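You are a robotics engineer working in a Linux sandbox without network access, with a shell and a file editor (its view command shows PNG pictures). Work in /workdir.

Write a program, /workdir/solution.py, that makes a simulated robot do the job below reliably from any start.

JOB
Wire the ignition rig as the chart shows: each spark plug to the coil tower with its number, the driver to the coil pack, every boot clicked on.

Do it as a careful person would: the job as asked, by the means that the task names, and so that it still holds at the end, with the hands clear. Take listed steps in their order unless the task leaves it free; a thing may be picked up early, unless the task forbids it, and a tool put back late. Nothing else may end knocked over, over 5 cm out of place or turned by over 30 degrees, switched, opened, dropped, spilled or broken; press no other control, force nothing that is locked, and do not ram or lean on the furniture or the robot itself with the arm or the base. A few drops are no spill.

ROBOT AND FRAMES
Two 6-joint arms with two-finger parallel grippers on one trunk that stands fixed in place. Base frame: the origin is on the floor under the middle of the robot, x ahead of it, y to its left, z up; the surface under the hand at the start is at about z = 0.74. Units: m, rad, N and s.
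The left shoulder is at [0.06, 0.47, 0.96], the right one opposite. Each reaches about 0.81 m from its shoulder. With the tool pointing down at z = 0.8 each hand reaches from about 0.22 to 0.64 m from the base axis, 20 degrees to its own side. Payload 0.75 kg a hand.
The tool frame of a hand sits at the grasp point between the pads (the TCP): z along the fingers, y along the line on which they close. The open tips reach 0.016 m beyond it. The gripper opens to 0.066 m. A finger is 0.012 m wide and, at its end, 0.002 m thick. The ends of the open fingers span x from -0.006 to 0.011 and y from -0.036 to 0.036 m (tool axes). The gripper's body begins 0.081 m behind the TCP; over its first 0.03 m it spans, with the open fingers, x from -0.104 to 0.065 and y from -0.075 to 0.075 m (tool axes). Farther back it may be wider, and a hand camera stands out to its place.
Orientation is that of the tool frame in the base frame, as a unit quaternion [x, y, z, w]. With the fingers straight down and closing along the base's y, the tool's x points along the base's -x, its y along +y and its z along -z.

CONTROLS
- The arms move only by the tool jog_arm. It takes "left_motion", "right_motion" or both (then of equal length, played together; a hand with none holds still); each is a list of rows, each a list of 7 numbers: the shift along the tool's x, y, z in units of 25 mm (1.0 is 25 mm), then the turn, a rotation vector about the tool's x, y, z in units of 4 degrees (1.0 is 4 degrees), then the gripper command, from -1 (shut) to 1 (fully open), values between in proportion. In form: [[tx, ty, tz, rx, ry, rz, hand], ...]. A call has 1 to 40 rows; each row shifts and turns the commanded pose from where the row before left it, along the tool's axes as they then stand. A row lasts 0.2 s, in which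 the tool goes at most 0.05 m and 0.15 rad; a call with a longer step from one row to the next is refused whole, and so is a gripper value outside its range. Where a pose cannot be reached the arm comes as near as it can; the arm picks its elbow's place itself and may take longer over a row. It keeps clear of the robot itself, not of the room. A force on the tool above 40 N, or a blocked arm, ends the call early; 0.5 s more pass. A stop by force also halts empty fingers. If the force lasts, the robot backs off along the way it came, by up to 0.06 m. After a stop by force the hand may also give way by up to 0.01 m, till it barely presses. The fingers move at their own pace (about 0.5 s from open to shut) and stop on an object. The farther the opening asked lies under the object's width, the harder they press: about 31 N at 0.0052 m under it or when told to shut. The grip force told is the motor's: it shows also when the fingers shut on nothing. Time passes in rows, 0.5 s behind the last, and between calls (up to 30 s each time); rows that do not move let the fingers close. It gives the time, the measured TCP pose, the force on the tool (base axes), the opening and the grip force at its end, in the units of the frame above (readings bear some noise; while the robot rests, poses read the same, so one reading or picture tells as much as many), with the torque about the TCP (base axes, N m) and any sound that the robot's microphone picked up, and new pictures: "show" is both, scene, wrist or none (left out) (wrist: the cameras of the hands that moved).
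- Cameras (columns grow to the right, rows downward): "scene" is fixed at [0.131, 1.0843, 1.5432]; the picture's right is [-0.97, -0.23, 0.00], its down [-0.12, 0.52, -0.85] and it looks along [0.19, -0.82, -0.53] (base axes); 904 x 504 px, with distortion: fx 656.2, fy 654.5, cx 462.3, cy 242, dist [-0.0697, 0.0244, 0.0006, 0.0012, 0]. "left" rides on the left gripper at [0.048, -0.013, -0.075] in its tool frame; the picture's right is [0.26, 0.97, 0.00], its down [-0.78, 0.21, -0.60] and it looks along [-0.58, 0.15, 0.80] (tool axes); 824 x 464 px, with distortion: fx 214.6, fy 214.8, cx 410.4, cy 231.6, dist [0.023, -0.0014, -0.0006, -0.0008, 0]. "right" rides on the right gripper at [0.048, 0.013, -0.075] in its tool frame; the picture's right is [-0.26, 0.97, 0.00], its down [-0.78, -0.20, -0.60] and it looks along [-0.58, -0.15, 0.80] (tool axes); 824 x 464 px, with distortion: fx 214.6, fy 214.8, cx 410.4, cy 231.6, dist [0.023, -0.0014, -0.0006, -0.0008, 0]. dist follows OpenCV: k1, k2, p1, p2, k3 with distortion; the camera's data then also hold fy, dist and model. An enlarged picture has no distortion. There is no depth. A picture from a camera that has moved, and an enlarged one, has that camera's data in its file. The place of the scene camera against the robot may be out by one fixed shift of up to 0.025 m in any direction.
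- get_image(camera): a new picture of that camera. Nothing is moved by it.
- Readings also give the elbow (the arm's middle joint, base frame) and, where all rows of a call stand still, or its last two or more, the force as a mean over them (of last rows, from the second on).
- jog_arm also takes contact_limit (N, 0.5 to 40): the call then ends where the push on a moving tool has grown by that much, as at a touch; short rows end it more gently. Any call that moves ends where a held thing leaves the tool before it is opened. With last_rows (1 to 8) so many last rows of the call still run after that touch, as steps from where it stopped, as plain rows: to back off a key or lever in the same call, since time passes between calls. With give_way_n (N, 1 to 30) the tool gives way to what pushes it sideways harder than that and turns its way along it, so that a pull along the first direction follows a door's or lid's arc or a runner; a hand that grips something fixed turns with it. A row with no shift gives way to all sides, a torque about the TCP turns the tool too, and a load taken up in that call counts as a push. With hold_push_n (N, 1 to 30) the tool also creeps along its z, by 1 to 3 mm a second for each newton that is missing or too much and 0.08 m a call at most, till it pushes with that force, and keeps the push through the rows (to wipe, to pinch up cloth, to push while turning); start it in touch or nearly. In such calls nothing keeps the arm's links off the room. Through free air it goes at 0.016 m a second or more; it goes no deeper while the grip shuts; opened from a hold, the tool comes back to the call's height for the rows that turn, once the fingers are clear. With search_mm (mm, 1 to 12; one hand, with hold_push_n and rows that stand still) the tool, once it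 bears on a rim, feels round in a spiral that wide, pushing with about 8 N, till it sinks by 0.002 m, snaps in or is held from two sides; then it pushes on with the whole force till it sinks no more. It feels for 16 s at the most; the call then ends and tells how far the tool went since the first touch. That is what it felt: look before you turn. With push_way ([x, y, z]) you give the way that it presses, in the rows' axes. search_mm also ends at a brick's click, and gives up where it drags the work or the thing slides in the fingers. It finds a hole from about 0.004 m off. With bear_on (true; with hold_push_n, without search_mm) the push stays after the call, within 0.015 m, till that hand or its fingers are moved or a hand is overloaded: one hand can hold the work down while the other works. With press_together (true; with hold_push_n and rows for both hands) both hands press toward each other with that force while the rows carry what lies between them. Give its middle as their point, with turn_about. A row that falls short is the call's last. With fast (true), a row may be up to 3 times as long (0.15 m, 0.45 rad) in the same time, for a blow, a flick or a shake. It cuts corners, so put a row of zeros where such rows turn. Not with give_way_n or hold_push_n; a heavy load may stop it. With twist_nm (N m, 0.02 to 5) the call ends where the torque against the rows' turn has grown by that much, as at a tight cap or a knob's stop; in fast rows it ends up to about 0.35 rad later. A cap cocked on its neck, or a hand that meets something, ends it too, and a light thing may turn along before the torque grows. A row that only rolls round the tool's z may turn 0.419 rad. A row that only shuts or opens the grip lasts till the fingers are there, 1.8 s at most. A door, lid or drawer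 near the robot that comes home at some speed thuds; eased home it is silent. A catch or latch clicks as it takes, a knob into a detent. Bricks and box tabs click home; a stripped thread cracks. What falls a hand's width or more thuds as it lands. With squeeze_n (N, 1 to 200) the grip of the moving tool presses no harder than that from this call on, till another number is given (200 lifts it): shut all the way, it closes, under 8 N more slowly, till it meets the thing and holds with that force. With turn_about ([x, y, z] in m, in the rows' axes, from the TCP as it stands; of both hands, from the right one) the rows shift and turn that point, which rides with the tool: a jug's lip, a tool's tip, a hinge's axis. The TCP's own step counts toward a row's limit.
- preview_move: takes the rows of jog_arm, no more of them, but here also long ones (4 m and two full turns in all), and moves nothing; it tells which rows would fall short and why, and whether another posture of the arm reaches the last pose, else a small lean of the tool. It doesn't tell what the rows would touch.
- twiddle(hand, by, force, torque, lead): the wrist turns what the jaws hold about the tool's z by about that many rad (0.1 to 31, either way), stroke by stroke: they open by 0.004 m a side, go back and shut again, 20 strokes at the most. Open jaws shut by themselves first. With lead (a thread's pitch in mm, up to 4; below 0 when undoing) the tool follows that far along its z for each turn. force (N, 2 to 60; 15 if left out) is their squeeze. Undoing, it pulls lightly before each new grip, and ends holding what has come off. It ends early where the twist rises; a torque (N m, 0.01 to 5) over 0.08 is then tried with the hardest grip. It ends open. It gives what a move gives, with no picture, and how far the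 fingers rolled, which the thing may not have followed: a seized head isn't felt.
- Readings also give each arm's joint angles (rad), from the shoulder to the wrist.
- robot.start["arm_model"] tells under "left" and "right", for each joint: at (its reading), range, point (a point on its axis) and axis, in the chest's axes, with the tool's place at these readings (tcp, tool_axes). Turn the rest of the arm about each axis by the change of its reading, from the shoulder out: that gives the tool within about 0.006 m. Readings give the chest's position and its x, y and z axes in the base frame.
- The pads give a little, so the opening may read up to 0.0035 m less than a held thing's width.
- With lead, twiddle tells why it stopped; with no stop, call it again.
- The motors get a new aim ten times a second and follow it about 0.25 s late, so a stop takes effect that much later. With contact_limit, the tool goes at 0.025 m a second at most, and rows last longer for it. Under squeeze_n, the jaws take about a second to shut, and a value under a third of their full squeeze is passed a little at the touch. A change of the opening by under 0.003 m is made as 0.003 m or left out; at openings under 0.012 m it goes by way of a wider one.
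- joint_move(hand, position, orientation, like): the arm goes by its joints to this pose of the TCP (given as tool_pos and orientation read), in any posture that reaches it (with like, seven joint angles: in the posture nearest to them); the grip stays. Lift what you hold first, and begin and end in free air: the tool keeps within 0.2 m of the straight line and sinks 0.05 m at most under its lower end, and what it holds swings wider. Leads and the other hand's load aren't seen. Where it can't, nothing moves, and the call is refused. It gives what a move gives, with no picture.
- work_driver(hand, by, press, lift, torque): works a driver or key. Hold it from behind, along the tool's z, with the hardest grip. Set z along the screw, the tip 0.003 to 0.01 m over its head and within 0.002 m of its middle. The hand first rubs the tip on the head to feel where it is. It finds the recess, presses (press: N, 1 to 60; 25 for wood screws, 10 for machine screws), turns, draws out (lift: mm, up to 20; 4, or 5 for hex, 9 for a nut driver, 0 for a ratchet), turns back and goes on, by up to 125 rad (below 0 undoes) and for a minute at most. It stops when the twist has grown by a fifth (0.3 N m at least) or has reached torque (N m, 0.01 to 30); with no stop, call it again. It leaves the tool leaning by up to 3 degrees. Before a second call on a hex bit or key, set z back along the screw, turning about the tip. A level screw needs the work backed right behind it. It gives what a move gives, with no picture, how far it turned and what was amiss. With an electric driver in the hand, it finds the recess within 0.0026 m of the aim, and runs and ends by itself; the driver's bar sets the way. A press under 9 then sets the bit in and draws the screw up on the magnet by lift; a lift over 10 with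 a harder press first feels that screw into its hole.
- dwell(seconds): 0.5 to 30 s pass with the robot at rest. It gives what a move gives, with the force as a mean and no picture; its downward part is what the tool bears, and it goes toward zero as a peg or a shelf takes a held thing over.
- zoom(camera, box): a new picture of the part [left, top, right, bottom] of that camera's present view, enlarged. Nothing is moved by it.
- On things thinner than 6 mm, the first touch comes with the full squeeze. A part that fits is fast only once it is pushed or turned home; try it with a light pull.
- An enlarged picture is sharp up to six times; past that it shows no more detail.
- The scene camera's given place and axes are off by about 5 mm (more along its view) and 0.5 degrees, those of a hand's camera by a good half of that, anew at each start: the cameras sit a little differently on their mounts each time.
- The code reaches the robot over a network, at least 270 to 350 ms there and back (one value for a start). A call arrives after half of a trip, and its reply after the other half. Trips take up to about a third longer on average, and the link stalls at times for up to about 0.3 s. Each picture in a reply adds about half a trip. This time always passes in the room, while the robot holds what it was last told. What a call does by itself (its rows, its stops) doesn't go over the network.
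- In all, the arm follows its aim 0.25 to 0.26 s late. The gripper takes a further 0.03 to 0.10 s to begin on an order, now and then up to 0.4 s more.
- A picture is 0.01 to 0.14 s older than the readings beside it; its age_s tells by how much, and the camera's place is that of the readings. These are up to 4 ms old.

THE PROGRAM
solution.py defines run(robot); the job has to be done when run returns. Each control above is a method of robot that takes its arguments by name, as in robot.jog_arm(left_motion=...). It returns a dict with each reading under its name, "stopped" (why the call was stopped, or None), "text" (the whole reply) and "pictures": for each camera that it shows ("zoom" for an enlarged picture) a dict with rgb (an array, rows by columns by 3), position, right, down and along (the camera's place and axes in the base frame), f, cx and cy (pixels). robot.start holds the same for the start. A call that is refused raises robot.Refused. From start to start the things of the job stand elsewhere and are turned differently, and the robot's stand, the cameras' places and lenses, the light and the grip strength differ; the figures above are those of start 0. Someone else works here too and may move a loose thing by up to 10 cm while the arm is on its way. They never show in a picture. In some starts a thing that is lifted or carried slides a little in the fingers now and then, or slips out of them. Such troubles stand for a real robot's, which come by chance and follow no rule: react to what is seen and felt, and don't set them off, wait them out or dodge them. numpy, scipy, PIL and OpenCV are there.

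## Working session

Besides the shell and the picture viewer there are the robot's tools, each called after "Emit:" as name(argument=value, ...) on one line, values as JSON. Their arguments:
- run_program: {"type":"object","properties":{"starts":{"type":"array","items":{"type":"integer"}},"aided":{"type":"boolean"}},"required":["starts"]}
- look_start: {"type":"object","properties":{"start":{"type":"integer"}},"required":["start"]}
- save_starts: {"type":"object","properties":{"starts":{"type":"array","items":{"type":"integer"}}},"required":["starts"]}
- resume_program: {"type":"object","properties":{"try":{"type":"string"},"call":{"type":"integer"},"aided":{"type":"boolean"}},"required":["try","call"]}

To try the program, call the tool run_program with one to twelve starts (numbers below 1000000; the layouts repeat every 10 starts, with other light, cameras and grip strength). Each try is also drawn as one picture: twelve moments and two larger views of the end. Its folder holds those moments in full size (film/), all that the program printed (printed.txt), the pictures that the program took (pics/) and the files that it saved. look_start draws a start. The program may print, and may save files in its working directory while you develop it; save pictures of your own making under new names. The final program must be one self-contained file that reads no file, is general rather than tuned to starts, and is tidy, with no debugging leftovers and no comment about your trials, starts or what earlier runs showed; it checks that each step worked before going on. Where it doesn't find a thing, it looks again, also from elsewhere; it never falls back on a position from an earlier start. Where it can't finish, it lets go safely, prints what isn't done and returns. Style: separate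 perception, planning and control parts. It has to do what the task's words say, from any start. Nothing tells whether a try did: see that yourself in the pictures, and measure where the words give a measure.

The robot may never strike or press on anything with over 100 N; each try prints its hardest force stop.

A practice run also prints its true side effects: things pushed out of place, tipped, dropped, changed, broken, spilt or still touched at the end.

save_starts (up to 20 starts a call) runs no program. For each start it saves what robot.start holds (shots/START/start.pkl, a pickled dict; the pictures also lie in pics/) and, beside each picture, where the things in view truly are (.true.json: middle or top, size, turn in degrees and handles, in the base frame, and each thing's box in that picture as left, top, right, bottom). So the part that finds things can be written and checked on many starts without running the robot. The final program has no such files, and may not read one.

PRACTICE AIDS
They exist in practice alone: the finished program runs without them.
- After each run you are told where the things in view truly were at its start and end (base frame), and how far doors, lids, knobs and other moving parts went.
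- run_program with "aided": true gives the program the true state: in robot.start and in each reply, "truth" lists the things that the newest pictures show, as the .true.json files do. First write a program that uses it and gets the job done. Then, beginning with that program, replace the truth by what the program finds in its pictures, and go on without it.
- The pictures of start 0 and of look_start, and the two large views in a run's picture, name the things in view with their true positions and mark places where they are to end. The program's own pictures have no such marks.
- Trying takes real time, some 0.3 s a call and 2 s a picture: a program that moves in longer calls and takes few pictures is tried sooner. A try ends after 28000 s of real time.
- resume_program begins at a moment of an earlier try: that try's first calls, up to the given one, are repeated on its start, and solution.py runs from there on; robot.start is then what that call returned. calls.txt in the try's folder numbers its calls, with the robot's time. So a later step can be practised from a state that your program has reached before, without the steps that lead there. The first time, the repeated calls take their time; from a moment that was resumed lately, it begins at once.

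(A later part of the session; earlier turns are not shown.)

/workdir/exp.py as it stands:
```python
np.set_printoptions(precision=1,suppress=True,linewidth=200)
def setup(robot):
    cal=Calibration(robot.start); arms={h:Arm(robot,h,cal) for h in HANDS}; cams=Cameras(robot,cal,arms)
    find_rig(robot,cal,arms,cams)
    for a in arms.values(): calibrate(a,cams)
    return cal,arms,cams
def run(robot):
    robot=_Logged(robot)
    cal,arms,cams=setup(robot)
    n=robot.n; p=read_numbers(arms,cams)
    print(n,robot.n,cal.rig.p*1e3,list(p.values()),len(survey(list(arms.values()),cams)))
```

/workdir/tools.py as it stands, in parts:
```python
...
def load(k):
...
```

```bash
cd /workdir && cat src/d_fitting.py src/e_calibration.py
```

```text
# ======================================================================================
# Perception: fitting known shapes to a picture
# ======================================================================================


def sample(image, pixels):
    """Bilinear values of an image at pixels of any shape."""
    flat = np.asarray(pixels, np.float32).reshape(-1, 2)
    grid = np.zeros((-(-len(flat) // 1024) * 1024 + 1024, 2), np.float32)
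    grid[:len(flat)] = flat
    values = cv2.remap(image, grid.reshape(-1, 1024, 2), None, cv2.INTER_LINEAR)
    return values.reshape(-1, *image.shape[2:])[:len(flat)].reshape(np.shape(pixels)[:-1] + image.shape[2:])


class Colours:
    """The colour channels of a view in which the parts stand out."""

    def __init__(self, view):
        self.view = view
        self.r, self.g, self.b = cv2.split(cv2.GaussianBlur(view.rgb.astype(np.float32), (0, 0), 0.9))
        self.light = (self.r + self.g + self.b) / 3
        self.gradients = {}

    def gradient(self, channel):
        if channel not in self.gradients:
            plane = {LIGHT: self.light, DARK: -self.light, BLUE: np.maximum(self.b - self.r, 0),
                     YELLOW: np.maximum(np.minimum(self.r, self.g) - self.b, 0)}[channel]
            self.gradients[channel] = np.dstack([cv2.Scharr(plane, cv2.CV_32F, 1, 0),
                                                 cv2.Scharr(plane, cv2.CV_32F, 0, 1)]) / 32
        return self.gradients[channel]

    def mask(self, channel):
        r, g, b = self.r, self.g, self.b
        if channel == BLUE:
            return (b - r > 0.36 * b + 6) & (b - g > 0.2 * b + 2)
        return (g - b > 0.38 * g + 6) & (g > 0.68 * r) & (r > 0.8 * g)

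    def brass_spots(self):
        """Middles and radii of the small round brass-coloured spots."""
        mask = ((self.r - self.b > 0.45 * self.r + 5) & (self.g > 0.5 * self.r)
                & (self.g < 1.05 * self.r) & (self.r > 28))
        mask = cv2.morphologyEx(mask.astype(np.uint8), cv2.MORPH_CLOSE, np.ones((3, 3)))
        spots = []
        for contour in cv2.findContours(mask, cv2.RETR_EXTERNAL, cv2.CHAIN_APPROX_SIMPLE)[0]:
            hull = cv2.convexHull(contour)
            moments, radius = cv2.moments(hull), cv2.minEnclosingCircle(hull)[1]
            if moments["m00"] > max(6.0, 0.55 * np.pi * radius ** 2):
                spots.append([moments["m10"] / moments["m00"], moments["m01"] / moments["m00"],
                              np.sqrt(moments["m00"] / np.pi) + 0.4])
        spots = np.array(spots).reshape(-1, 3)
        return spots[self.view.inside(spots[:, :2], spots[:, 2:] + 1)]

    def edge_offsets(self, pixels, normals, channels, reach):
        """How far along each normal the matching edge lies; nan where there is none."""
        span = int(np.ceil(reach.max())) + 1
        steps = np.arange(-span, span + 1.0)
        lines = pixels[:, None] + normals[:, None] * steps[:, None]
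        fall, across = np.zeros((2, *lines.shape[:2]))
        for channel in np.unique(channels):
            chosen = channels == channel
            side = normals[chosen, None] @ [[0, 1], [-1, 0]]
            slope = sum(sample(self.gradient(channel), lines[chosen] + k * side) for k in (-1.5, 0, 1.5)) / 3
            fall[chosen] = -np.sum(slope * normals[chosen, None], axis=2)
            across[chosen] = np.abs(np.sum(slope * side, axis=2))
        peak = (fall >= np.roll(fall, 1, 1)) & (fall > np.roll(fall, -1, 1)) & (across < 0.45 * fall)
        peak &= (fall > 1.5 + 0.025 * sample(self.light, lines)) & (np.abs(steps) <= reach[:, None])
        peak &= self.view.inside(lines, 3)
        merit = peak * np.sqrt(np.abs(fall)) * np.exp(-0.7 * (steps / reach[:, None]) ** 2)
        row, best = np.arange(len(pixels)), merit.argmax(axis=1).clip(1, len(steps) - 2)
        before, at, after = (fall[row, best + k] for k in (-1, 0, 1))
        fine = 0.5 * (before - after) / np.minimum(before - 2 * at + after, -1e-6)
        return np.where(merit.max(axis=1) > 0, steps[best] + fine, np.nan)


@dataclass
class Fit:
    x: np.ndarray            # the fitted numbers
    information: np.ndarray  # what the picture alone says about them
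    pull: np.ndarray         # information @ x of the picture alone
    outline: np.ndarray      # the outline samples in view
    matched: np.ndarray      # which of them lie on an edge
    spots: int               # how many point marks agree
    surprise: float          # squared distance from the expected, in sigmas


def pixel_slopes(view, placing, x, points):
    """Pixels of model points and their derivatives by the fitted numbers."""
    pixels = view.pixels(placing(x)(points))
    moved = [view.pixels(placing(x + 1e-5 * step)(points)) for step in np.eye(len(x))]
    return pixels, (np.stack(moved, axis=-1) - pixels[..., None]) / 1e-5


def fit_shape(colours, placing, outline_of, x, spread, reaches, marks=None):
    """Fit a shape's outline to the picture's edges.

    placing(x) is the shape's frame in the camera's, with x expected at zero within the
    covariance spread. Edges are sought within each of the reaches (metres) in turn.
    marks are model points with the pixels at which they were seen.
    """
    view, prior = colours.view, np.linalg.inv(spread)
    mark_points, mark_pixels = marks if marks is not None else (np.zeros((0, 3)), np.zeros((0, 2)))
    for reach in reaches:
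        place = placing(x)
        outline = outline_of(place)
        local = place(outline[:, :3])
        outline = outline[view.inside(view.pixels(local), 3) & (local[:, 2] > 0.02)]
        if len(outline) < 6:
            return None
        points = outline[:, :3]
        pixels, scale = view.pixels(place(points)), view.f / place(points)[:, 2]
        normals = unit(view.pixels(place(points + 1e-4 * outline[:, 3:6])) - pixels) @ [[0, 1], [-1, 0]]
        outward = view.pixels(place(points + 1e-4 * outline[:, 6:9])) - pixels
        normals *= np.where(np.sum(normals * outward, axis=1) < 0, -1, 1)[:, None]
        window = np.maximum(reach * scale, 2.5)
        offsets = colours.edge_offsets(pixels, normals, outline[:, 9].astype(int), window)
        found = np.isfinite(offsets)
        targets = pixels + normals * np.nan_to_num(offsets)[:, None]
        noise = np.hypot(0.6, 0.00015 * scale)
        mark_noise = np.hypot(0.5, 0.0002 * view.f / place(mark_points)[:, 2])
        for softness in (1.0, 0.6, 0.35, 0.25):
            now, slopes = pixel_slopes(view, placing, x, np.vstack([points, mark_points]))
            miss = np.sum((targets - now[:len(points)]) * normals, axis=1)
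            mark_miss = mark_pixels - now[len(points):]
            weight = found / (1 + (miss / np.maximum(softness * window, noise)) ** 2) ** 2 / noise ** 2
            mark_weight = 1 / (1 + (norm(mark_miss) / (12 * softness * mark_noise)) ** 2) / mark_noise ** 2
            rows = np.vstack([np.einsum("ni,nij->nj", normals, slopes[:len(points)]),
                              slopes[len(points):].reshape(-1, len(x))])
            weighted = rows.T * np.r_[weight, np.repeat(mark_weight, 2)]
            information = weighted @ rows
            pull = weighted @ np.r_[miss, mark_miss.ravel()] + information @ x
            x = np.linalg.solve(information + prior, pull)
    return Fit(x, information, pull, outline, found & (np.abs(miss) < 1.6 * noise),
               int(np.sum(norm(mark_miss) < 4 * mark_noise)), float(x @ prior @ x))


def pair_brass_tips(colours, placing, spread):
    """The likeliest ways to pair brass spots with posts, each with its fitted numbers."""
    view, spots, zero = colours.view, colours.brass_spots(), np.zeros(len(spread))
    expected, slopes = pixel_slopes(view, placing, zero, BRASS)
    depth = placing(zero)(BRASS)[:, 2]
    radius = BRASS_RADIUS * view.f / np.maximum(depth, 0.02)
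    fitting = (np.abs(np.log(spots[:, 2] / (radius[:, None] + 0.3))) < 0.4) & (depth[:, None] > 0.03)
    noise = np.eye(2) * (1.5 + 0.35 * radius[:, None, None]) ** 2

    def grow(first):
        x, cover, pairs, merit, free = zero, spread, [], 0.0, fitting.copy()
        while free.any():
            miss = spots[:, :2] - (expected + slopes @ x)[:, None]
            inverse = np.linalg.inv(slopes @ cover @ slopes.transpose(0, 2, 1) + noise)
            cost = np.where(free, np.einsum("psi,pij,psj->ps", miss, inverse, miss), np.inf)
            post, spot = np.unravel_index(cost.argmin(), cost.shape) if pairs else first
            if cost[post, spot] > 14:
                break
            gain = cover @ slopes[post].T @ inverse[post]
            x, cover = x + gain @ miss[post, spot], cover - gain @ slopes[post] @ cover
            pairs.append((int(post), int(spot)))
            merit += 14 - cost[post, spot]
            free[post], free[:, spot] = False, False
        return tuple(sorted(pairs)), (merit, x)

    def settle(pairs):
        points, pixels = BRASS[[p for p, _ in pairs]], spots[[s for _, s in pairs], :2]
        x, prior = ways[pairs][1], np.linalg.inv(spread)
        for _ in range(4):
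            now, rows = pixel_slopes(view, placing, x, points)
            rows = rows.reshape(-1, len(x))
            x = x + np.linalg.solve(rows.T @ rows + prior, rows.T @ (pixels - now).ravel() - prior @ x)
        return x, (points, pixels)

    ways = dict(grow(first) for first in zip(*np.nonzero(fitting)))
    best = sorted((pairs for pairs in ways if pairs), key=lambda pairs: -ways[pairs][0])
    return [settle(pairs) for pairs in best[:5]]


def fit_rig(colours, placing, spread):
    """Find the rig near where placing expects it; None unless the picture bears it out."""
    outline_of = lambda place: rig_outline(place.inv().p)
    starts = pair_brass_tips(colours, placing, spread) + [(np.zeros(len(spread)), None)]
    fits = [fit_shape(colours, placing, outline_of, x, spread, (0.005, 0.003, 0.0015, 0.0007), marks)
            for x, marks in starts]
    merit = lambda fit: fit.matched.sum() + 6 * fit.spots - fit.surprise
    best = max((fit for fit in fits if fit), key=merit, default=None)
    return best if best and merit(best) >= 20 else None


# ======================================================================================
# Perception: where the rig, the hands and the cameras truly are
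# ======================================================================================

HANDS = ("left", "right")
SIDE = {"left": 1, "right": -1}


def read_tool(reply, hand):
    return Frame(Rotation.from_quat(reply[hand + "_orientation"]).as_matrix(), reply[hand + "_tool_pos"])


def carried(lever):
    """How a shift and turn about one point moves a frame that lies at lever from it."""
    return np.block([[np.eye(3), np.cross(lever, np.eye(3))], [np.zeros((3, 3)), np.eye(3)]])


class Calibration:
    """Learns the rig's place and the errors of joints and cameras from sightings of the rig."""

    ARM_SIGMA = ([0.002] * 3 + [0.003] * 3                  # seat of the shoulder
                 + [0.025] * 3 + [0.08] * 3                 # zero of each joint
                 + [0.015] * 2                              # sag of shoulder and elbow
                 + [0.0025] * 3 + [0.005] * 3)              # seat of the hand camera
    PARTS = {"rig": slice(0, 4), "scene": slice(4, 10), "left": slice(10, 30), "right": slice(30, 50)}
    SIGMA = np.array([0.04, 0.04, 0.012, 0.12] + [0.016] * 3 + [0.009] * 3 + ARM_SIGMA * 2)
    LEFT_OVER = np.diag([0.0005] * 3 + [0.003] * 3) ** 2

    def __init__(self, start):
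        chest = Frame(np.array(start["chest axes"], float).T, start["chest position"])
        self.kinematics = {h: Kinematics(start["arm_model"][h], chest) for h in HANDS}
        self.mounts = {h: self.kinematics[h].tool.inv() @ View(start["pictures"][h]).frame for h in HANDS}
        self.scene = View(start["pictures"]["scene"]).frame
        self.begin(Frame())

    def begin(self, rough_rig):
        self.rough_rig, self.sightings = rough_rig, []
        self.values, self.cover = np.zeros(len(self.SIGMA)), np.diag(self.SIGMA ** 2)

    @property
    def rig(self):
        return self.rough_rig.moved(self.values[:3], Z * self.values[3])

    def mount(self, hand):
        errors = self.values[self.PARTS[hand]]
        return self.mounts[hand].moved(errors[14:17], errors[17:20])

    def _seat(self, hand):
        errors, shoulder = self.values[self.PARTS[hand]], Frame(p=self.kinematics[hand].points[1])
        return shoulder.moved(errors[:3], errors[3:6]) @ shoulder.inv()

    @staticmethod
    def _sag(q):
        """Rough shares of the arm's weight on shoulder and elbow, as columns by joint."""
        sag = np.zeros((6, 2))
        sag[1, 0], sag[2, 1] = np.sin(q[1]) - 0.6, np.sin(q[1] + q[2]) - 0.9
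        return sag

    def true_joints(self, hand, q):
        errors = self.values[self.PARTS[hand]]
        return q + errors[6:12] + self._sag(q) @ errors[12:14]

    def tool(self, hand, q):
        """The tool's true frame, in the rig's, at these joint readings."""
        return self.rig.inv() @ self._seat(hand) @ self.kinematics[hand].forward(self.true_joints(hand, q))

    def joints(self, hand, tool):
        """The joint readings at which the tool truly has this frame, or None."""
        goal, kinematics = self._seat(hand).inv() @ self.rig @ tool, self.kinematics[hand]
        rough = kinematics.usual_posture(goal)
        true = None if rough is None else kinematics.inverse(goal, rough)
        if true is None:
            return None
        q = 2 * true - self.true_joints(hand, true)
        return q + true - self.true_joints(hand, q)

    def camera(self, name, q):
        """A camera's true frame in the rig's."""
        if name == "scene":
            errors = self.values[self.PARTS[name]]
            return self.rig.inv() @ self.scene.moved(errors[:3], errors[3:])
        return self.tool(name, q) @ self.mount(name)

    def _slopes(self, name, q):
        rig = self.rig
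        eye = rig(self.camera(name, q).p)
        slopes = np.zeros((6, len(self.values)))
        slopes[:, :4] = -carried(eye - rig.p)[:, [0, 1, 2, 5]]
        if name == "scene":
            slopes[:, self.PARTS[name]] = np.eye(6)
        else:
            tool, jacobian = self.kinematics[name].jacobian(self.true_joints(name, q))
            joints = carried(eye - tool.p) @ jacobian
            slopes[:, self.PARTS[name]] = np.hstack([carried(eye - self.kinematics[name].points[1]), joints,
                                                     joints @ self._sag(q), np.kron(np.eye(2), tool.R)])
        return np.kron(np.eye(2), rig.R.T) @ slopes

    def sight(self, name, q, colours):
        """Fit the rig in a picture and learn from it; gives the camera's frame or None."""
        expected, slopes = self.camera(name, q), self._slopes(name, q)
        spread = slopes @ self.cover @ slopes.T + 4 * self.LEFT_OVER
        fit = fit_rig(colours, lambda x: expected.moved(x[:3], x[3:]).inv(), spread)
        if fit is None or fit.surprise > 40:
            return None
        seen = expected.moved(fit.x[:3], fit.x[3:])
        if fit.matched.sum() >= 60 and fit.spots >= 1:
            weight = np.linalg.inv(np.linalg.inv(fit.information / 9 + np.eye(6)) + self.LEFT_OVER)
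            self.sightings.append((name, q, seen, weight))
            self._solve()
        return seen

    def _solve(self):
        for _ in range(3):
            normal, pull = np.diag(self.SIGMA ** -2.0), -self.values / self.SIGMA ** 2
            for name, q, seen, weight in self.sightings:
                slopes, miss = self._slopes(name, q), self.camera(name, q).to(seen)
                normal, pull = normal + slopes.T @ weight @ slopes, pull + slopes.T @ weight @ miss
            self.cover = np.linalg.inv(normal)
            self.values = self.values + self.cover @ pull

    def sightings_by(self, name):
        return sum(sighting[0] == name for sighting in self.sightings)


def rough_rig_frame(view, bench_z):
    """The rig's frame as the red engine cover shows it, or None."""
    colours = Colours(view)
    red = (colours.r > 1.8 * colours.g + 8) & (colours.r > 1.8 * colours.b + 8)
    red = cv2.morphologyEx(red.astype(np.uint8), cv2.MORPH_CLOSE, np.ones((7, 7)))
    count, labels = cv2.connectedComponents(red)
    for label in np.argsort(-np.bincount(labels.ravel())[1:])[:5] + 1:
        pixels = np.argwhere(labels == label)[:, ::-1]
        points = view.on_level(pixels, bench_z + 0.108)[:, :2]
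        corners = cv2.boxPoints(cv2.minAreaRect((points * 1000).astype(np.float32))) / 1000
        short, long = sorted((corners[1] - corners[0], corners[2] - corners[1]), key=norm)
        if 0.22 < norm(long) < 0.33 and 0.04 < norm(short) < 0.12:
            left = np.r_[unit(long) * np.sign(long[1]), 0]
            cover = Frame(np.column_stack([np.cross(left, Z), left, Z]), [*corners.mean(axis=0), bench_z])
            return cover @ Frame(p=(-0.108, -0.205, -BENCH_Z))
    return None
```

```bash
cd /workdir && cat src/f_boots.py; cat tr.sh; cat tools.py; ls runs
```

```text
# ======================================================================================
# Perception: boots
# ======================================================================================


@dataclass(eq=False)
class Boot:
    kind: LeadKind
    mouth: np.ndarray
    axis: np.ndarray
    match: float = 1.0  # the share of its outline that was seen

    @property
    def middle(self):
        """The middle of the barrel."""
        return self.mouth - BARREL_MIDDLE * self.axis

    def frame(self, up=Z):
        side = unit(np.cross(up, self.axis))
        return Frame(np.column_stack([self.axis, side, np.cross(self.axis, side)]), self.mouth)

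    @property
    def post(self):
        """The post that it sits on, or None."""
        post = int(np.abs(POST_Y - self.mouth[1]).argmin())
        near = norm(self.mouth[1:] - TIPS[post, 1:]) < 0.007 and self.mouth[0] > 0.002
        return post if near and self.axis[0] > 0.9 else None

    def seen_from(self, frame):
        """The same boot in the axes of that frame."""
        return Boot(self.kind, frame.inv()(self.mouth), self.axis @ frame.R, self.match)


def fit_boot(colours, guess, reach=0.003):
    """The boot near a guess, as its outline in the picture shows it."""
    to_camera, kind = colours.view.frame.inv(), guess.kind
    ray = unit(guess.middle - colours.view.frame.p)
    spread = np.diag([0.003] * 3 + [0.05] * 3) ** 2
    spread[:3, :3] += 0.008 ** 2 * np.outer(ray, ray)
    for reaches in ((reach, 0.7 * reach, 0.002, 0.0012), (0.002, 0.001, 0.0006)):
        expected = guess.frame(-ray)
        fit = fit_shape(colours, lambda x: to_camera @ expected.moved(x[:3], x[3:]),
                        lambda place: boot_outline(kind, place.inv().p), np.zeros(6), spread, reaches)
        if fit is None:
            return Boot(kind, guess.mouth, guess.axis, 0.0)
        found = expected.moved(fit.x[:3], fit.x[3:])
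        whole = len(boot_outline(kind, (to_camera @ found).inv().p))
        guess = Boot(kind, found.p, found.R[:, 0], fit.matched.sum() / whole)
    return guess


def behind_driver(eye, points):
    """Whether the driver's blue box lies on the line of sight to each point."""
    shares = (DRIVER_BOX[:, None] - eye) / (points - eye + 1e-9)
    enters, leaves = shares.min(axis=0).max(axis=1), shares.max(axis=0).min(axis=1)
    return np.maximum(enters, 0) < np.minimum(leaves, 1)


def boot_guesses(colours, kind, level):
    """Level boots that fit the coloured areas of a picture, the best first."""
    view, radius = colours.view, kind.boot_radius
    mask = colours.mask(kind.channel).astype(np.uint8)
    depth = cv2.distanceTransform(mask, cv2.DIST_L2, 5)
    points = view.on_level(np.argwhere(depth > 2)[:, ::-1], level)
    thickness = depth[depth > 2] / view.scale(points) / radius
    points = points[(thickness > 0.65) & (thickness < 2.2) & (points[:, 0] < 0.19) & (norm(points) < 0.9)]
    points = points[np.unique(np.rint(points[:, :2] / 0.0025), axis=0, return_index=True)[1]]
    points = points[~behind_driver(view.frame.p, points)]
    if not len(points):
        return []
    along = np.arange(-0.044, 0, 0.006)
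    wide, arc = np.interp(along, *np.array(kind.profile).T), np.radians(np.arange(-70, 71, 14))
    inner = [(x, k * w, 0) for x, w in zip(along, wide) for k in (-0.75, 0, 0.75)]
    inner += [(-0.002, 0.8 * radius * np.sin(a), 0.8 * radius * np.cos(a)) for a in arc[::2]]
    outer = [(x, k * (w + 0.0025), 0) for x, w in zip(along, wide) for k in (-1, 1)]
    outer += [(0.003, 1.15 * radius * np.sin(a), 1.15 * radius * np.cos(a)) for a in arc]
    rays, soft = unit(points - view.frame.p), cv2.GaussianBlur(mask.astype(np.float32), (0, 0), 1.0)
    axes, scores = [rot(Z * yaw) @ X for yaw in np.radians(np.arange(0, 360, 7.5))], []
    for axis in axes:
        side = unit(np.cross(rays, axis))
        beyond = np.cross(side, axis) * np.sign(rays @ axis)[:, None]
        basis = np.stack([np.broadcast_to(axis, side.shape), side, beyond], axis=1)
        mouths = points[:, None] + BARREL_MIDDLE * axis
        inside, outside = (sample(soft, view.project(mouths + np.array(probe) @ basis)).mean(axis=1)
                           for probe in (inner, outer))
        scores.append(1 - 2.5 * (1 - inside) - outside)
    scores, guesses = np.array(scores), []
    while scores.max() > 0.35 and len(guesses) < 24:
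        turn, place = np.unravel_index(scores.argmax(), scores.shape)
        guesses.append(Boot(kind, points[place] + BARREL_MIDDLE * axes[turn], axes[turn]))
        scores[np.ix_(np.array(axes) @ axes[turn] > 0, norm(points - points[place]) < 0.014)] = 0
    return guesses


def distinct(boots):
    """Of boots found in the same place, the one that was seen best."""
    kept = []
    for boot in sorted(boots, key=lambda boot: -boot.match):
        if all(norm((boot.middle - other.middle)[:2]) > 0.014 for other in kept):
            kept.append(boot)
    return kept


def find_boots(colours, kind, level=None):
    """The boots of a kind that lie on or near a level; the bench if none is given."""
    level = BENCH_Z + kind.boot_radius if level is None else level
    boots = [fit_boot(colours, guess) for guess in boot_guesses(colours, kind, level)]
    return distinct([boot for boot in boots if boot.match > 0.56])


def lead_points(colours, without=None):
    """Where on the bench a picture shows leads, leaving out one boot and the start of its wire."""
    view, mask = colours.view, (colours.mask(BLUE) | colours.mask(YELLOW)).astype(np.uint8)
    if without is not None:
        ring = np.array([rot(X * angle) @ Y for angle in np.linspace(0, 2 * np.pi, 24)])
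        rings = [without.frame()(x * X + (radius + 0.0004) * ring)
                 for x, radius in ((-0.085, 0.007), *without.kind.profile)]
        for pair in zip(rings, rings[1:]):
            cv2.fillConvexPoly(mask, cv2.convexHull(np.rint(view.project(np.vstack(pair))).astype(np.int32)), 0)
        mask = cv2.distanceTransform(mask, cv2.DIST_L2, 5) > 0.0018 * view.scale(without.middle)
    points = view.on_level(np.argwhere(mask)[:, ::-1], BENCH_Z + PLUG_LEAD.wire_radius)
    grid = 0.003 if without is None else 0.001
    return points[np.unique(np.rint(points[:, :2] / grid), axis=0, return_index=True)[1]]


class Bench:
    """What a survey found: the boots, and the points that leads cover."""

    def __init__(self, boots, clutter):
        self.boots, self.clutter = boots, cKDTree(clutter)

    def free(self, kind=None):
        return [boot for boot in self.boots if boot.post is None and kind in (None, boot.kind)]

    def on_post(self, post):
        return next((boot for boot in self.boots if boot.post == post), None)


def placed_from_afar(boot, eye):
    """A far boot's size tells its distance poorly: set it on its post or on the bench."""
    for tip in TIPS:
        mouth = eye + (boot.mouth - eye) * eye[2] / (eye[2] - boot.mouth[2])
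        if (boot.axis[0] > 0.9 and abs(boot.mouth[2]) < 0.028 and abs(mouth[1] - tip[1]) < 0.006
                and 0.002 < mouth[0] < 0.024):
            return Boot(boot.kind, mouth, boot.axis, boot.match)
    middle, level = eye + 0.975 * (boot.middle - eye), BENCH_Z + boot.kind.boot_radius
    if middle[2] > level + 0.018:
        return Boot(boot.kind, middle + BARREL_MIDDLE * boot.axis, boot.axis, boot.match)
    middle, axis = eye + (middle - eye) * (level - eye[2]) / (middle[2] - eye[2]), unit(boot.axis * (1, 1, 0))
    return Boot(boot.kind, middle + BARREL_MIDDLE * axis, axis, boot.match)


# ======================================================================================
# Perception: the numbers on plugs and towers
# ======================================================================================


class Labels:
    """Keeps the sharpest picture of each number, and matches plugs with towers by them."""

    def __init__(self):
        self.digits = {}

    def collect(self, view):
        light = view.rgb.astype(np.float32).mean(axis=2)
        places = [(post, label_centre(post), Z, 0.0085 if post in PLUGS else 0.0073) for post in PLUGS + TOWERS]
        places += [(post, top_label_centre(post), X, 0.0098) for post in TOWERS]
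        across, upward = np.meshgrid(*[np.linspace(1, -1, 48)] * 2)
        for post, centre, up, half in places:
            pixels = view.project(centre + half * (across[..., None] * Y + upward[..., None] * up))
            sharpness = np.linalg.svd([pixels[0, -1] - pixels[0, 0], pixels[-1, 0] - pixels[0, 0]])[1][-1]
            if view.inside(pixels).all() and sharpness > self.digits.get(post, (14,))[0]:
                digit = self.cut_out(sample(light, pixels))
                if digit is not None:
                    self.digits[post] = sharpness, digit

    @staticmethod
    def cut_out(patch):
        """The dark figure on a light label, brought to one size; None if anything covers it."""
        ink = (1 - patch / max(np.percentile(patch, 80), 1.0)).clip(0, 1)
        rows, columns = np.nonzero(ink > 0.5)
        if not 0.06 < len(rows) / ink.size < 0.4 or (ink[:, [1, -2]] > 0.5).any() or np.ptp(rows) < 24:
            return None
        steps = np.linspace(-0.5, 0.5, 24) * np.ptp(rows)
        grid = np.dstack(np.meshgrid(columns.mean() + 0.8 * steps, (rows.min() + rows.max()) / 2 + steps))
        digit = cv2.GaussianBlur(sample(ink.astype(np.float32), grid), (0, 0), 1.0).ravel()
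        return unit(digit - digit.mean())

    def missing(self):
        return [post for post in PLUGS + TOWERS if post not in self.digits]

    def tower_of_plug(self):
        """For each plug the tower with the same number; None unless all are clear."""
        if self.missing():
            return None
        alike = np.array([[self.digits[plug][1] @ self.digits[tower][1] for tower in TOWERS] for plug in PLUGS])
        best = alike.argmax(axis=1)
        if len(set(best)) < len(PLUGS) or alike.max(axis=1).min() < 0.7:
            return None
        return {plug: TOWERS[choice] for plug, choice in zip(PLUGS, best)}
#!/bin/sh
# tr.sh run start [from [to]] : condensed trace
f=$(ls -d /workdir/runs/$(printf %03d $1)_start$2)/trace.txt
awk -v a=${3:-0} -v b=${4:-99999} '/^[0-9]/{n=$1} n>=a && n<=b' $f | grep -v '~' | cut -c1-${W:-140}
import cv2, numpy as np
def sheet(ims, cols, out, scale=1.0):
    ims=[cv2.imread(i) if isinstance(i,str) else i for i in ims]
    ims=[cv2.resize(i,None,fx=scale,fy=scale,interpolation=cv2.INTER_AREA if scale<1 else cv2.INTER_CUBIC) if scale!=1 else i for i in ims]
    h=max(i.shape[0] for i in ims); w=max(i.shape[1] for i in ims)
    rows=(len(ims)+cols-1)//cols
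    S=np.zeros((rows*h,cols*w,3),np.uint8)
    for k,i in enumerate(ims):
        r,c=divmod(k,cols); S[r*h:r*h+i.shape[0],c*w:c*w+i.shape[1]]=i
    cv2.imwrite(out,S)
import pickle,glob
def rundir(k):
    k=str(k).split(':')
    return sorted(glob.glob(f'/workdir/runs/{int(k[0]):03d}_'+('*start'+k[1] if len(k)>1 else '*')))[0]
class Pic(dict):
    def __missing__(s,k):
        if k=='rgb' and 'png' in s: return cv2.imread(s['png'])[...,::-1].copy()
        if k=='rgb': return cv2.imdecode(np.frombuffer(s['jpg'],np.uint8),1)[...,::-1].copy()
        raise KeyError(k)
def load(k):
    out=[]
    with open(rundir(k)+'/log.pkl','rb') as f:
        while True:
            try: e=pickle.load(f)
            except Exception: break
            e[3]['pictures']={c:Pic(p) for c,p in e[3]['pictures'].items()}
            out.append(e)
    for c in('zoom','scene','left','right'):
        fs=sorted(glob.glob(rundir(k)+f'/pics/*_{c}.png'),key=lambda f:int(f.split('/')[-1].split('_')[0])); ps=[e[3]['pictures'][c] for e in out if c in e[3]['pictures']]
        if len(fs)==len(ps):
            for f,p in zip(fs,ps): p['png']=f
    return out
np.set_printoptions(precision=2,suppress=True,linewidth=200)
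def lib(g):
    import os
    for f in sorted(glob.glob('/workdir/src/*.py')): exec(compile(open(f).read(),f,'exec'),g)
def draw_fit(view,place,fit,im=None):
    im=view.rgb[...,::-1].copy() if im is None else im
    if fit:
        for p,m in zip(view.pixels(place(fit.outline[:,:3])),fit.matched): cv2.circle(im,(int(p[0]*8),int(p[1]*8)),12,(0,255,0) if m else (0,0,255),-1,cv2.LINE_AA,3)
    return im
def pics(L,lo=0,hi=10**9):
    out=[]
    for n,name,kw,r in L:
        if lo<=n<=hi:
            for c,p in r['pictures'].items():
                im=p['rgb'][...,::-1].copy(); cv2.putText(im,f"{n} {kw.get('camera',c)}",(6,30),0,1,(0,0,255),2); out.append(im)
    return out
class Replay:
    """feeds a logged run back to the program (open loop)"""
    class Refused(Exception): pass
    def __init__(s,k):
        s.L=load(k); s.n=0; s.start=s.L[0][3]
    def __getattr__(s,name):
        def call(**kw):
            s.n+=1; e=s.L[s.n]; assert e[1]==name,(s.n,e[1],name); return e[3]
        return call
002_start9
003_start12
003_start2
004_start9
005_start12
006_start12
007_start12
008_start0
008_start1
008_start3
008_start4
008_start5
008_start6
008_start7
008_start8
008_start9
009_start21
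010_start20
010_start22
010_start23
010_start24
010_start25
010_start26
010_start27
010_start28
010_start29
011_start20
012_start20
```

View /workdir/start0/pics/000_scene.png

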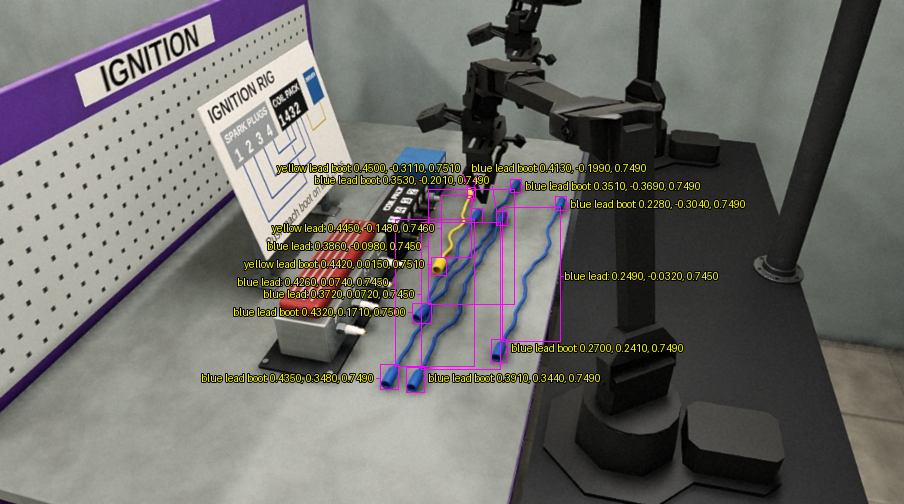

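```bash
cd /workdir && cat t19.py; cat t18.py; ls view; ls shots | head -30; ls runs/010_start20 | head
```

```text
from tools import *
lib(globals()); import time
D=pickle.load(open('layouts.pkl','rb'))
for s,(R,p,vals,bs) in D.items():
    class Rb: start=load(f'8:{s}')[0][3]
    j=Job(Rb); j.calibration.begin(Frame(R,p)); j.calibration.values=vals
    boots=[Boot(PLUG_LEAD if k=='blue' else DRIVER_LEAD,m,a,x) for k,m,a,x in bs]; print('layout',s); t=time.time()
    for b in next_boots([b for b in boots if b.kind is PLUG_LEAD])+[b for b in boots if b.kind is DRIVER_LEAD and b.axis[1]<0]:
        arm=j.left if side_of(b)>0 else j.right
        g,c=choose_grip(arm.solve,b,SEATING_GRIPS,set())
        if c>.7: print('  ',b.kind.name,(b.middle*1e3).round(),g and (g.pitch,g.roll),round(c,1),choose_grip(arm.solve,b,SHIFTING_GRIPS,set()) if g is None else '')
    b=Boot(PLUG_LEAD,np.array([-.1,0,0]),X); held=b.seen_from(Grip(30,0).frame(b)); out=[]
    for post in range(10):
        arm=j.arm_for(post); r=seating_roll(arm.solve,held,post,set(range(10))); q=arm.solve(holding_frame(held,TIPS[post],0,r)); q2=arm.solve(holding_frame(held,TIPS[post]+(-.035,0,.06),0,r)); out.append(f'{r}:{q[2]:.1f},{q[4]:.1f}'+('!' if q2 is None else ''))
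    print('   ',*out,round(time.time()-t,1))
print(held)
from tools import *
lib(globals()); exec(open('exp.py').read())
ims=[]; out={}
for s in(0,1,3,4,5,6,7,8,9):
    R=Replay(f'8:{s}'); cal,arms,cams=setup(R); read_numbers(arms,cams)
    d=cams.labels.digits; A=np.sort([[d[p][1]@d[t][1] for t in TOWERS] for p in PLUGS],1); print(s,(A[:,-1]*100).round(),(A[:,-2]*100).round(),[int(d[p][0]) for p in sorted(d)])
    views=[]; look=cams.look; cams.look=lambda *a,**k:(views.append(look(*a,**k)),views[-1])[1]
    boots=survey(list(arms.values()),cams); out[s]=(cal.rough_rig.R,cal.rough_rig.p,cal.values,[(b.kind.name,b.mouth,b.axis,b.match) for b in boots])
    print('   ',[round(b.match,2).item() for b in boots])
    xs,ys=np.meshgrid(np.arange(.06,-.32,-.00115),np.arange(.5,-.5,-.00115),indexing='ij'); P=np.dstack([xs,ys,xs*0-.042]); im=np.zeros((*xs.shape,3),np.uint8)
    B=cal.rig(P)
    for k,v in enumerate(views):
        m=((B[...,0]>.41)==(k>1))&((B[...,1]<0)==(k%2==1)); im[m]=sample(v.rgb,v.project(P))[...,::-1][m]
    px=lambda p:(int((.5-p[1])/.00115),int((.06-p[0])/.00115))
    for b in boots: cv2.arrowedLine(im,px(b.mouth-.04*b.axis),px(b.mouth),(0,0,255),1,tipLength=.2)
    cv2.putText(im,str(s),(5,25),0,1,(0,0,255),2); ims.append(im)
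pickle.dump(out,open('layouts.pkl','wb'))
sheet(ims[:8],2,'view/a.jpg')
D.pkl
F.pkl
a.jpg
a.png
b.jpg
0
1
10
11
12
13
14
15
16
17
18
19
2
3
4
5
6
7
8
9
calls.txt
film
film.png
frames.pkl
log.pkl
pics
printed.txt
solution.py
trace.txt
```

```bash
cd /workdir && python - <<'E'
from tools import *
L=load('10:20')
r=L[5][3]
for k,v in r.items():
    if k not in('pictures','truth'): print(k,':',str(v)[:300])
import collections
c=collections.Counter()
for s in (20,22,23,24,25,26,27,28,29):
    for e in load(f'10:{s}'):
        for k in e[3]: c[k]+=1
print(c)
E
```

```text
stopped : None
text : time_s: 11.3
left_tool_pos: [0.4288, 0.1044, 1.014]
left_orientation: [-0.003, 1.0, -0.003, 0.001]
left_wrist_force: [-16.3, 17.7, -9.1]
left_torque: [-0.27, -0.11, -0.03]
left_grip_width: 0.066
left_gripper_force: 0.0
left_joint angles: [0.78, 0.611, 0.0, 0.819, 0.003, 1.705, 0.785]
left_elbow: [0.
time_s : 11.3
left_tool_pos : [0.4288, 0.1044, 1.014]
left_orientation : [-0.003, 1.0, -0.003, 0.001]
left_wrist_force : [-16.3, 17.7, -9.1]
left_torque : [-0.27, -0.11, -0.03]
left_grip_width : 0.066
left_gripper_force : 0.0
left_joint angles : [0.78, 0.611, 0.0, 0.819, 0.003, 1.705, 0.785]
left_elbow : [0.2169, 0.315, 1.1711]
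right_tool_pos : [0.3369, -0.5776, 0.9163]
right_orientation : [0.0, 1.0, 0.011, -0.004]
right_wrist_force : [-1.3, 1.9, 2.7]
right_torque : [0.07, 0.08, -0.01]
right_grip_width : 0.066
right_gripper_force : 0.1
right_joint angles : [-0.382, -0.068, 0.0, 2.152, 0.019, 1.073, -0.393]
right_elbow : [0.0962, -0.4851, 1.2629]
left joints allow a turn about the tool's z of : [3.84, -2.269]
chest position : [0.0001, 0.0001, 0.96]
chest axes : [[1.0, 0.0, 0.0], [0.0, 1.0, 0.0], [0.0, 0.0, 1.0]]
Counter({'stopped': 4524, 'text': 4524, 'truth': 4524, 'pictures': 4524, 'time_s': 3427, 'left_tool_pos': 3427, 'left_orientation': 3427, 'left_wrist_force': 3427, 'left_torque': 3427, 'left_grip_width': 3427, 'left_gripper_force': 3427, 'left_joint angles': 3427, 'left_elbow': 3427, 'right_tool_pos': 3427, 'right_orientation': 3427, 'right_wrist_force': 3427, 'right_torque': 3427, 'right_grip_width': 3427, 'right_gripper_force': 3427, 'right_joint angles': 3427, 'right_elbow': 3427, 'chest position': 3427, 'chest axes': 3427, "right joints allow a turn about the tool's z of": 2150, "left joints allow a turn about the tool's z of": 1476, 'left_mean force': 188, 'right_mean force': 188, 'stops so far': 111, 'heard': 62, '2.03 times; it has an f, cx and cy of its own': 42, '2.06 times; it has an f, cx and cy of its own': 40, '2.00 times; it has an f, cx and cy of its own': 34, '1.97 times; it has an f, cx and cy of its own': 34, '2.05 times; it has an f, cx and cy of its own': 33, '2.08 times; it has an f, cx and cy of its own': 30, '1.99 times; it has an f, cx and cy of its own': 29, '2.07 times; it has an f, cx and cy of its own': 27, '3.03 times; it has an f, cx and cy of its own': 26, '2.09 times; it has an f, cx and cy of its own': 25, '2.01 times; it has an f, cx and cy of its own':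 23, '2.04 times; it has an f, cx and cy of its own': 23, '2.02 times; it has an f, cx and cy of its own': 21, '2.92 times; it has an f, cx and cy of its own': 21, '1.98 times; it has an f, cx and cy of its own': 20, 'right hand out of reach, approached as far as the arm can': 17, '2.80 times; it has an f, cx and cy of its own': 16, '2.11 times; it has an f, cx and cy of its own': 16, '2.97 times; it has an f, cx and cy of its own': 15, '2.82 times; it has an f, cx and cy of its own': 14, '2.95 times; it has an f, cx and cy of its own': 13, '3.17 times; it has an f, cx and cy of its own': 12, '2.93 times; it has an f, cx and cy of its own': 12, '2.86 times; it has an f, cx and cy of its own': 11, '2.10 times; it has an f, cx and cy of its own': 11, '3.01 times; it has an f, cx and cy of its own': 11, '1.65 times; it has an f, cx and cy of its own': 10, '2.88 times; it has an f, cx and cy of its own': 10, '3.90 times; it has an f, cx and cy of its own': 10, '3.09 times; it has an f, cx and cy of its own': 10, '3.05 times; it has an f, cx and cy of its own': 10, '1.96 times; it has an f, cx and cy of its own': 10, 'arm_model': 9, 'taken': 9, '2.12 times; it has an f, cx and cy of its own': 9, '3.15 times; it has an f, cx and cy of its own': 9, '2.78 times; it has an f, cx and cy of its own': 9, '2.84 times; it has an f, cx and cy of its own': 8, '2.89 times; it has an f, cx and cy of its own': 8, '2.91 times; it has an f, cx and cy of its own': 7, '2.77 times; it has an f, cx and cy of its own': 7, '2.75 times; it has an f, cx and cy of its own': 7, '2.72 times; it has an f, cx and cy of its own': 7, '3.42 times; it has an f, cx and cy of its own': 7, '3.39 times; it has an f, cx and cy of its own': 6, '3.11 times; it has an f, cx and cy of its own': 6, '3.93 times; it has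 an f, cx and cy of its own': 6, '2.85 times; it has an f, cx and cy of its own': 6, '3.30 times; it has an f, cx and cy of its own': 6, '3.07 times; it has an f, cx and cy of its own': 6, '2.90 times; it has an f, cx and cy of its own': 6, '3.87 times; it has an f, cx and cy of its own': 6, '3.74 times; it has an f, cx and cy of its own': 6, '2.67 times; it has an f, cx and cy of its own': 6, '3.32 times; it has an f, cx and cy of its own': 6, '2.74 times; it has an f, cx and cy of its own': 6, '2.76 times; it has an f, cx and cy of its own': 6, '3.44 times; it has an f, cx and cy of its own': 6, '1.64 times; it has an f, cx and cy of its own': 5, '2.70 times; it has an f, cx and cy of its own': 5, '2.64 times; it has an f, cx and cy of its own': 5, '2.87 times; it has an f, cx and cy of its own': 5, '2.25 times; it has an f, cx and cy of its own': 5, '2.81 times; it has an f, cx and cy of its own': 5, '3.00 times; it has an f, cx and cy of its own': 5, '2.94 times; it has an f, cx and cy of its own': 5, '2.69 times; it has an f, cx and cy of its own': 5, '2.18 times; it has an f, cx and cy of its own': 5, '2.46 times; it has an f, cx and cy of its own': 5, '3.33 times; it has an f, cx and cy of its own': 5, '2.60 times; it has an f, cx and cy of its own': 4, '3.52 times; it has an f, cx and cy of its own': 4, '3.13 times; it has an f, cx and cy of its own': 4, '3.47 times; it has an f, cx and cy of its own': 4, '2.79 times; it has an f, cx and cy of its own': 4, '2.50 times; it has an f, cx and cy of its own': 4, '3.84 times; it has an f, cx and cy of its own': 4, '3.37 times; it has an f, cx and cy of its own': 4, '3.85 times; it has an f, cx and cy of its own': 4, '2.98 times; it has an f, cx and cy of its own': 4, '1.95 times; it has an f, cx and cy of its own': 4,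 '1.94 times; it has an f, cx and cy of its own': 4, '2.96 times; it has an f, cx and cy of its own': 4, '2.66 times; it has an f, cx and cy of its own': 4, '2.45 times; it has an f, cx and cy of its own': 4, '2.27 times; it has an f, cx and cy of its own': 3, '3.49 times; it has an f, cx and cy of its own': 3, '2.52 times; it has an f, cx and cy of its own': 3, '3.24 times; it has an f, cx and cy of its own': 3, '3.20 times; it has an f, cx and cy of its own': 3, '2.47 times; it has an f, cx and cy of its own': 3, '2.49 times; it has an f, cx and cy of its own': 3, '3.57 times; it has an f, cx and cy of its own': 3, '3.96 times; it has an f, cx and cy of its own': 3, '2.58 times; it has an f, cx and cy of its own': 3, '2.99 times; it has an f, cx and cy of its own': 3, '3.77 times; it has an f, cx and cy of its own': 3, '3.34 times; it has an f, cx and cy of its own': 3, '2.61 times; it has an f, cx and cy of its own': 3, '3.25 times; it has an f, cx and cy of its own': 3, '2.38 times; it has an f, cx and cy of its own': 3, '2.13 times; it has an f, cx and cy of its own': 3, '4.55 times; it has an f, cx and cy of its own': 3, '2.73 times; it has an f, cx and cy of its own': 3, '3.92 times; it has an f, cx and cy of its own': 3, '2.68 times; it has an f, cx and cy of its own': 3, '2.36 times; it has an f, cx and cy of its own': 3, '2.31 times; it has an f, cx and cy of its own': 3, '3.29 times; it has an f, cx and cy of its own': 2, '3.19 times; it has an f, cx and cy of its own': 2, '3.86 times; it has an f, cx and cy of its own': 2, '3.54 times; it has an f, cx and cy of its own': 2, '2.63 times; it has an f, cx and cy of its own': 2, '3.97 times; it has an f, cx and cy of its own': 2, '2.62 times; it has an f, cx and cy of its own': 2, '3.66 times; it has an f, cx and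 cy of its own': 2, '2.26 times; it has an f, cx and cy of its own': 2, '2.39 times; it has an f, cx and cy of its own': 2, '3.80 times; it has an f, cx and cy of its own': 2, '3.28 times; it has an f, cx and cy of its own': 2, '3.36 times; it has an f, cx and cy of its own': 2, '2.23 times; it has an f, cx and cy of its own': 2, '2.21 times; it has an f, cx and cy of its own': 2, '2.44 times; it has an f, cx and cy of its own': 2, '2.48 times; it has an f, cx and cy of its own': 2, '3.91 times; it has an f, cx and cy of its own': 2, '2.15 times; it has an f, cx and cy of its own': 2, '2.17 times; it has an f, cx and cy of its own': 2, '2.54 times; it has an f, cx and cy of its own': 2, '3.68 times; it has an f, cx and cy of its own': 2, '2.83 times; it has an f, cx and cy of its own': 2, '3.31 times; it has an f, cx and cy of its own': 2, '2.30 times; it has an f, cx and cy of its own': 2, '1.73 times; it has an f, cx and cy of its own': 1, '3.51 times; it has an f, cx and cy of its own': 1, '4.11 times; it has an f, cx and cy of its own': 1, '3.48 times; it has an f, cx and cy of its own': 1, 'stopped in row 3 (right hand)': 1, '3.55 times; it has an f, cx and cy of its own': 1, '3.79 times; it has an f, cx and cy of its own': 1, '3.23 times; it has an f, cx and cy of its own': 1, '1.68 times; it has an f, cx and cy of its own': 1, '2.24 times; it has an f, cx and cy of its own': 1, '3.94 times; it has an f, cx and cy of its own': 1, '3.08 times; it has an f, cx and cy of its own': 1, '3.78 times; it has an f, cx and cy of its own': 1, '2.43 times; it has an f, cx and cy of its own': 1, '3.82 times; it has an f, cx and cy of its own': 1, '3.63 times; it has an f, cx and cy of its own': 1, 'stopped in row 1 (right hand)': 1, '1.91 times; it has an f, cx and cy of its own':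 1, '1.92 times; it has an f, cx and cy of its own': 1, '1.93 times; it has an f, cx and cy of its own': 1, '1.66 times; it has an f, cx and cy of its own': 1, '3.95 times; it has an f, cx and cy of its own': 1, '2.40 times; it has an f, cx and cy of its own': 1, '4.40 times; it has an f, cx and cy of its own': 1, '3.88 times; it has an f, cx and cy of its own': 1, '4.09 times; it has an f, cx and cy of its own': 1, '4.51 times; it has an f, cx and cy of its own': 1, '4.58 times; it has an f, cx and cy of its own': 1, '3.89 times; it has an f, cx and cy of its own': 1, '4.56 times; it has an f, cx and cy of its own': 1, '4.08 times; it has an f, cx and cy of its own': 1, '4.50 times; it has an f, cx and cy of its own': 1, '1.86 times; it has an f, cx and cy of its own': 1, '2.28 times; it has an f, cx and cy of its own': 1, '2.57 times; it has an f, cx and cy of its own': 1, '3.83 times; it has an f, cx and cy of its own': 1, '4.07 times; it has an f, cx and cy of its own': 1, '3.18 times; it has an f, cx and cy of its own': 1, '4.25 times; it has an f, cx and cy of its own': 1, '3.43 times; it has an f, cx and cy of its own': 1, '4.34 times; it has an f, cx and cy of its own': 1, '2.42 times; it has an f, cx and cy of its own': 1, '4.68 times; it has an f, cx and cy of its own': 1, '4.96 times; it has an f, cx and cy of its own': 1, '4.63 times; it has an f, cx and cy of its own': 1, '1.74 times; it has an f, cx and cy of its own': 1, '2.65 times; it has an f, cx and cy of its own': 1, '2.51 times; it has an f, cx and cy of its own': 1, '3.98 times; it has an f, cx and cy of its own': 1, '2.56 times; it has an f, cx and cy of its own': 1, '3.81 times; it has an f, cx and cy of its own': 1, '2.16 times; it has an f, cx and cy of its own': 1, '4.06 times; it has an f, cx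 and cy of its own': 1, '3.22 times; it has an f, cx and cy of its own': 1, '4.03 times; it has an f, cx and cy of its own': 1, '3.16 times; it has an f, cx and cy of its own': 1, '3.72 times; it has an f, cx and cy of its own': 1, '3.27 times; it has an f, cx and cy of its own': 1, '4.00 times; it has an f, cx and cy of its own': 1, '4.02 times; it has an f, cx and cy of its own': 1, '4.10 times; it has an f, cx and cy of its own': 1, '2.22 times; it has an f, cx and cy of its own': 1, '1.63 times; it has an f, cx and cy of its own': 1, '3.69 times; it has an f, cx and cy of its own': 1, '3.21 times; it has an f, cx and cy of its own': 1, '3.04 times; it has an f, cx and cy of its own': 1, '3.60 times; it has an f, cx and cy of its own': 1, '3.65 times; it has an f, cx and cy of its own': 1, '3.46 times; it has an f, cx and cy of its own': 1, '3.71 times; it has an f, cx and cy of its own': 1})
```

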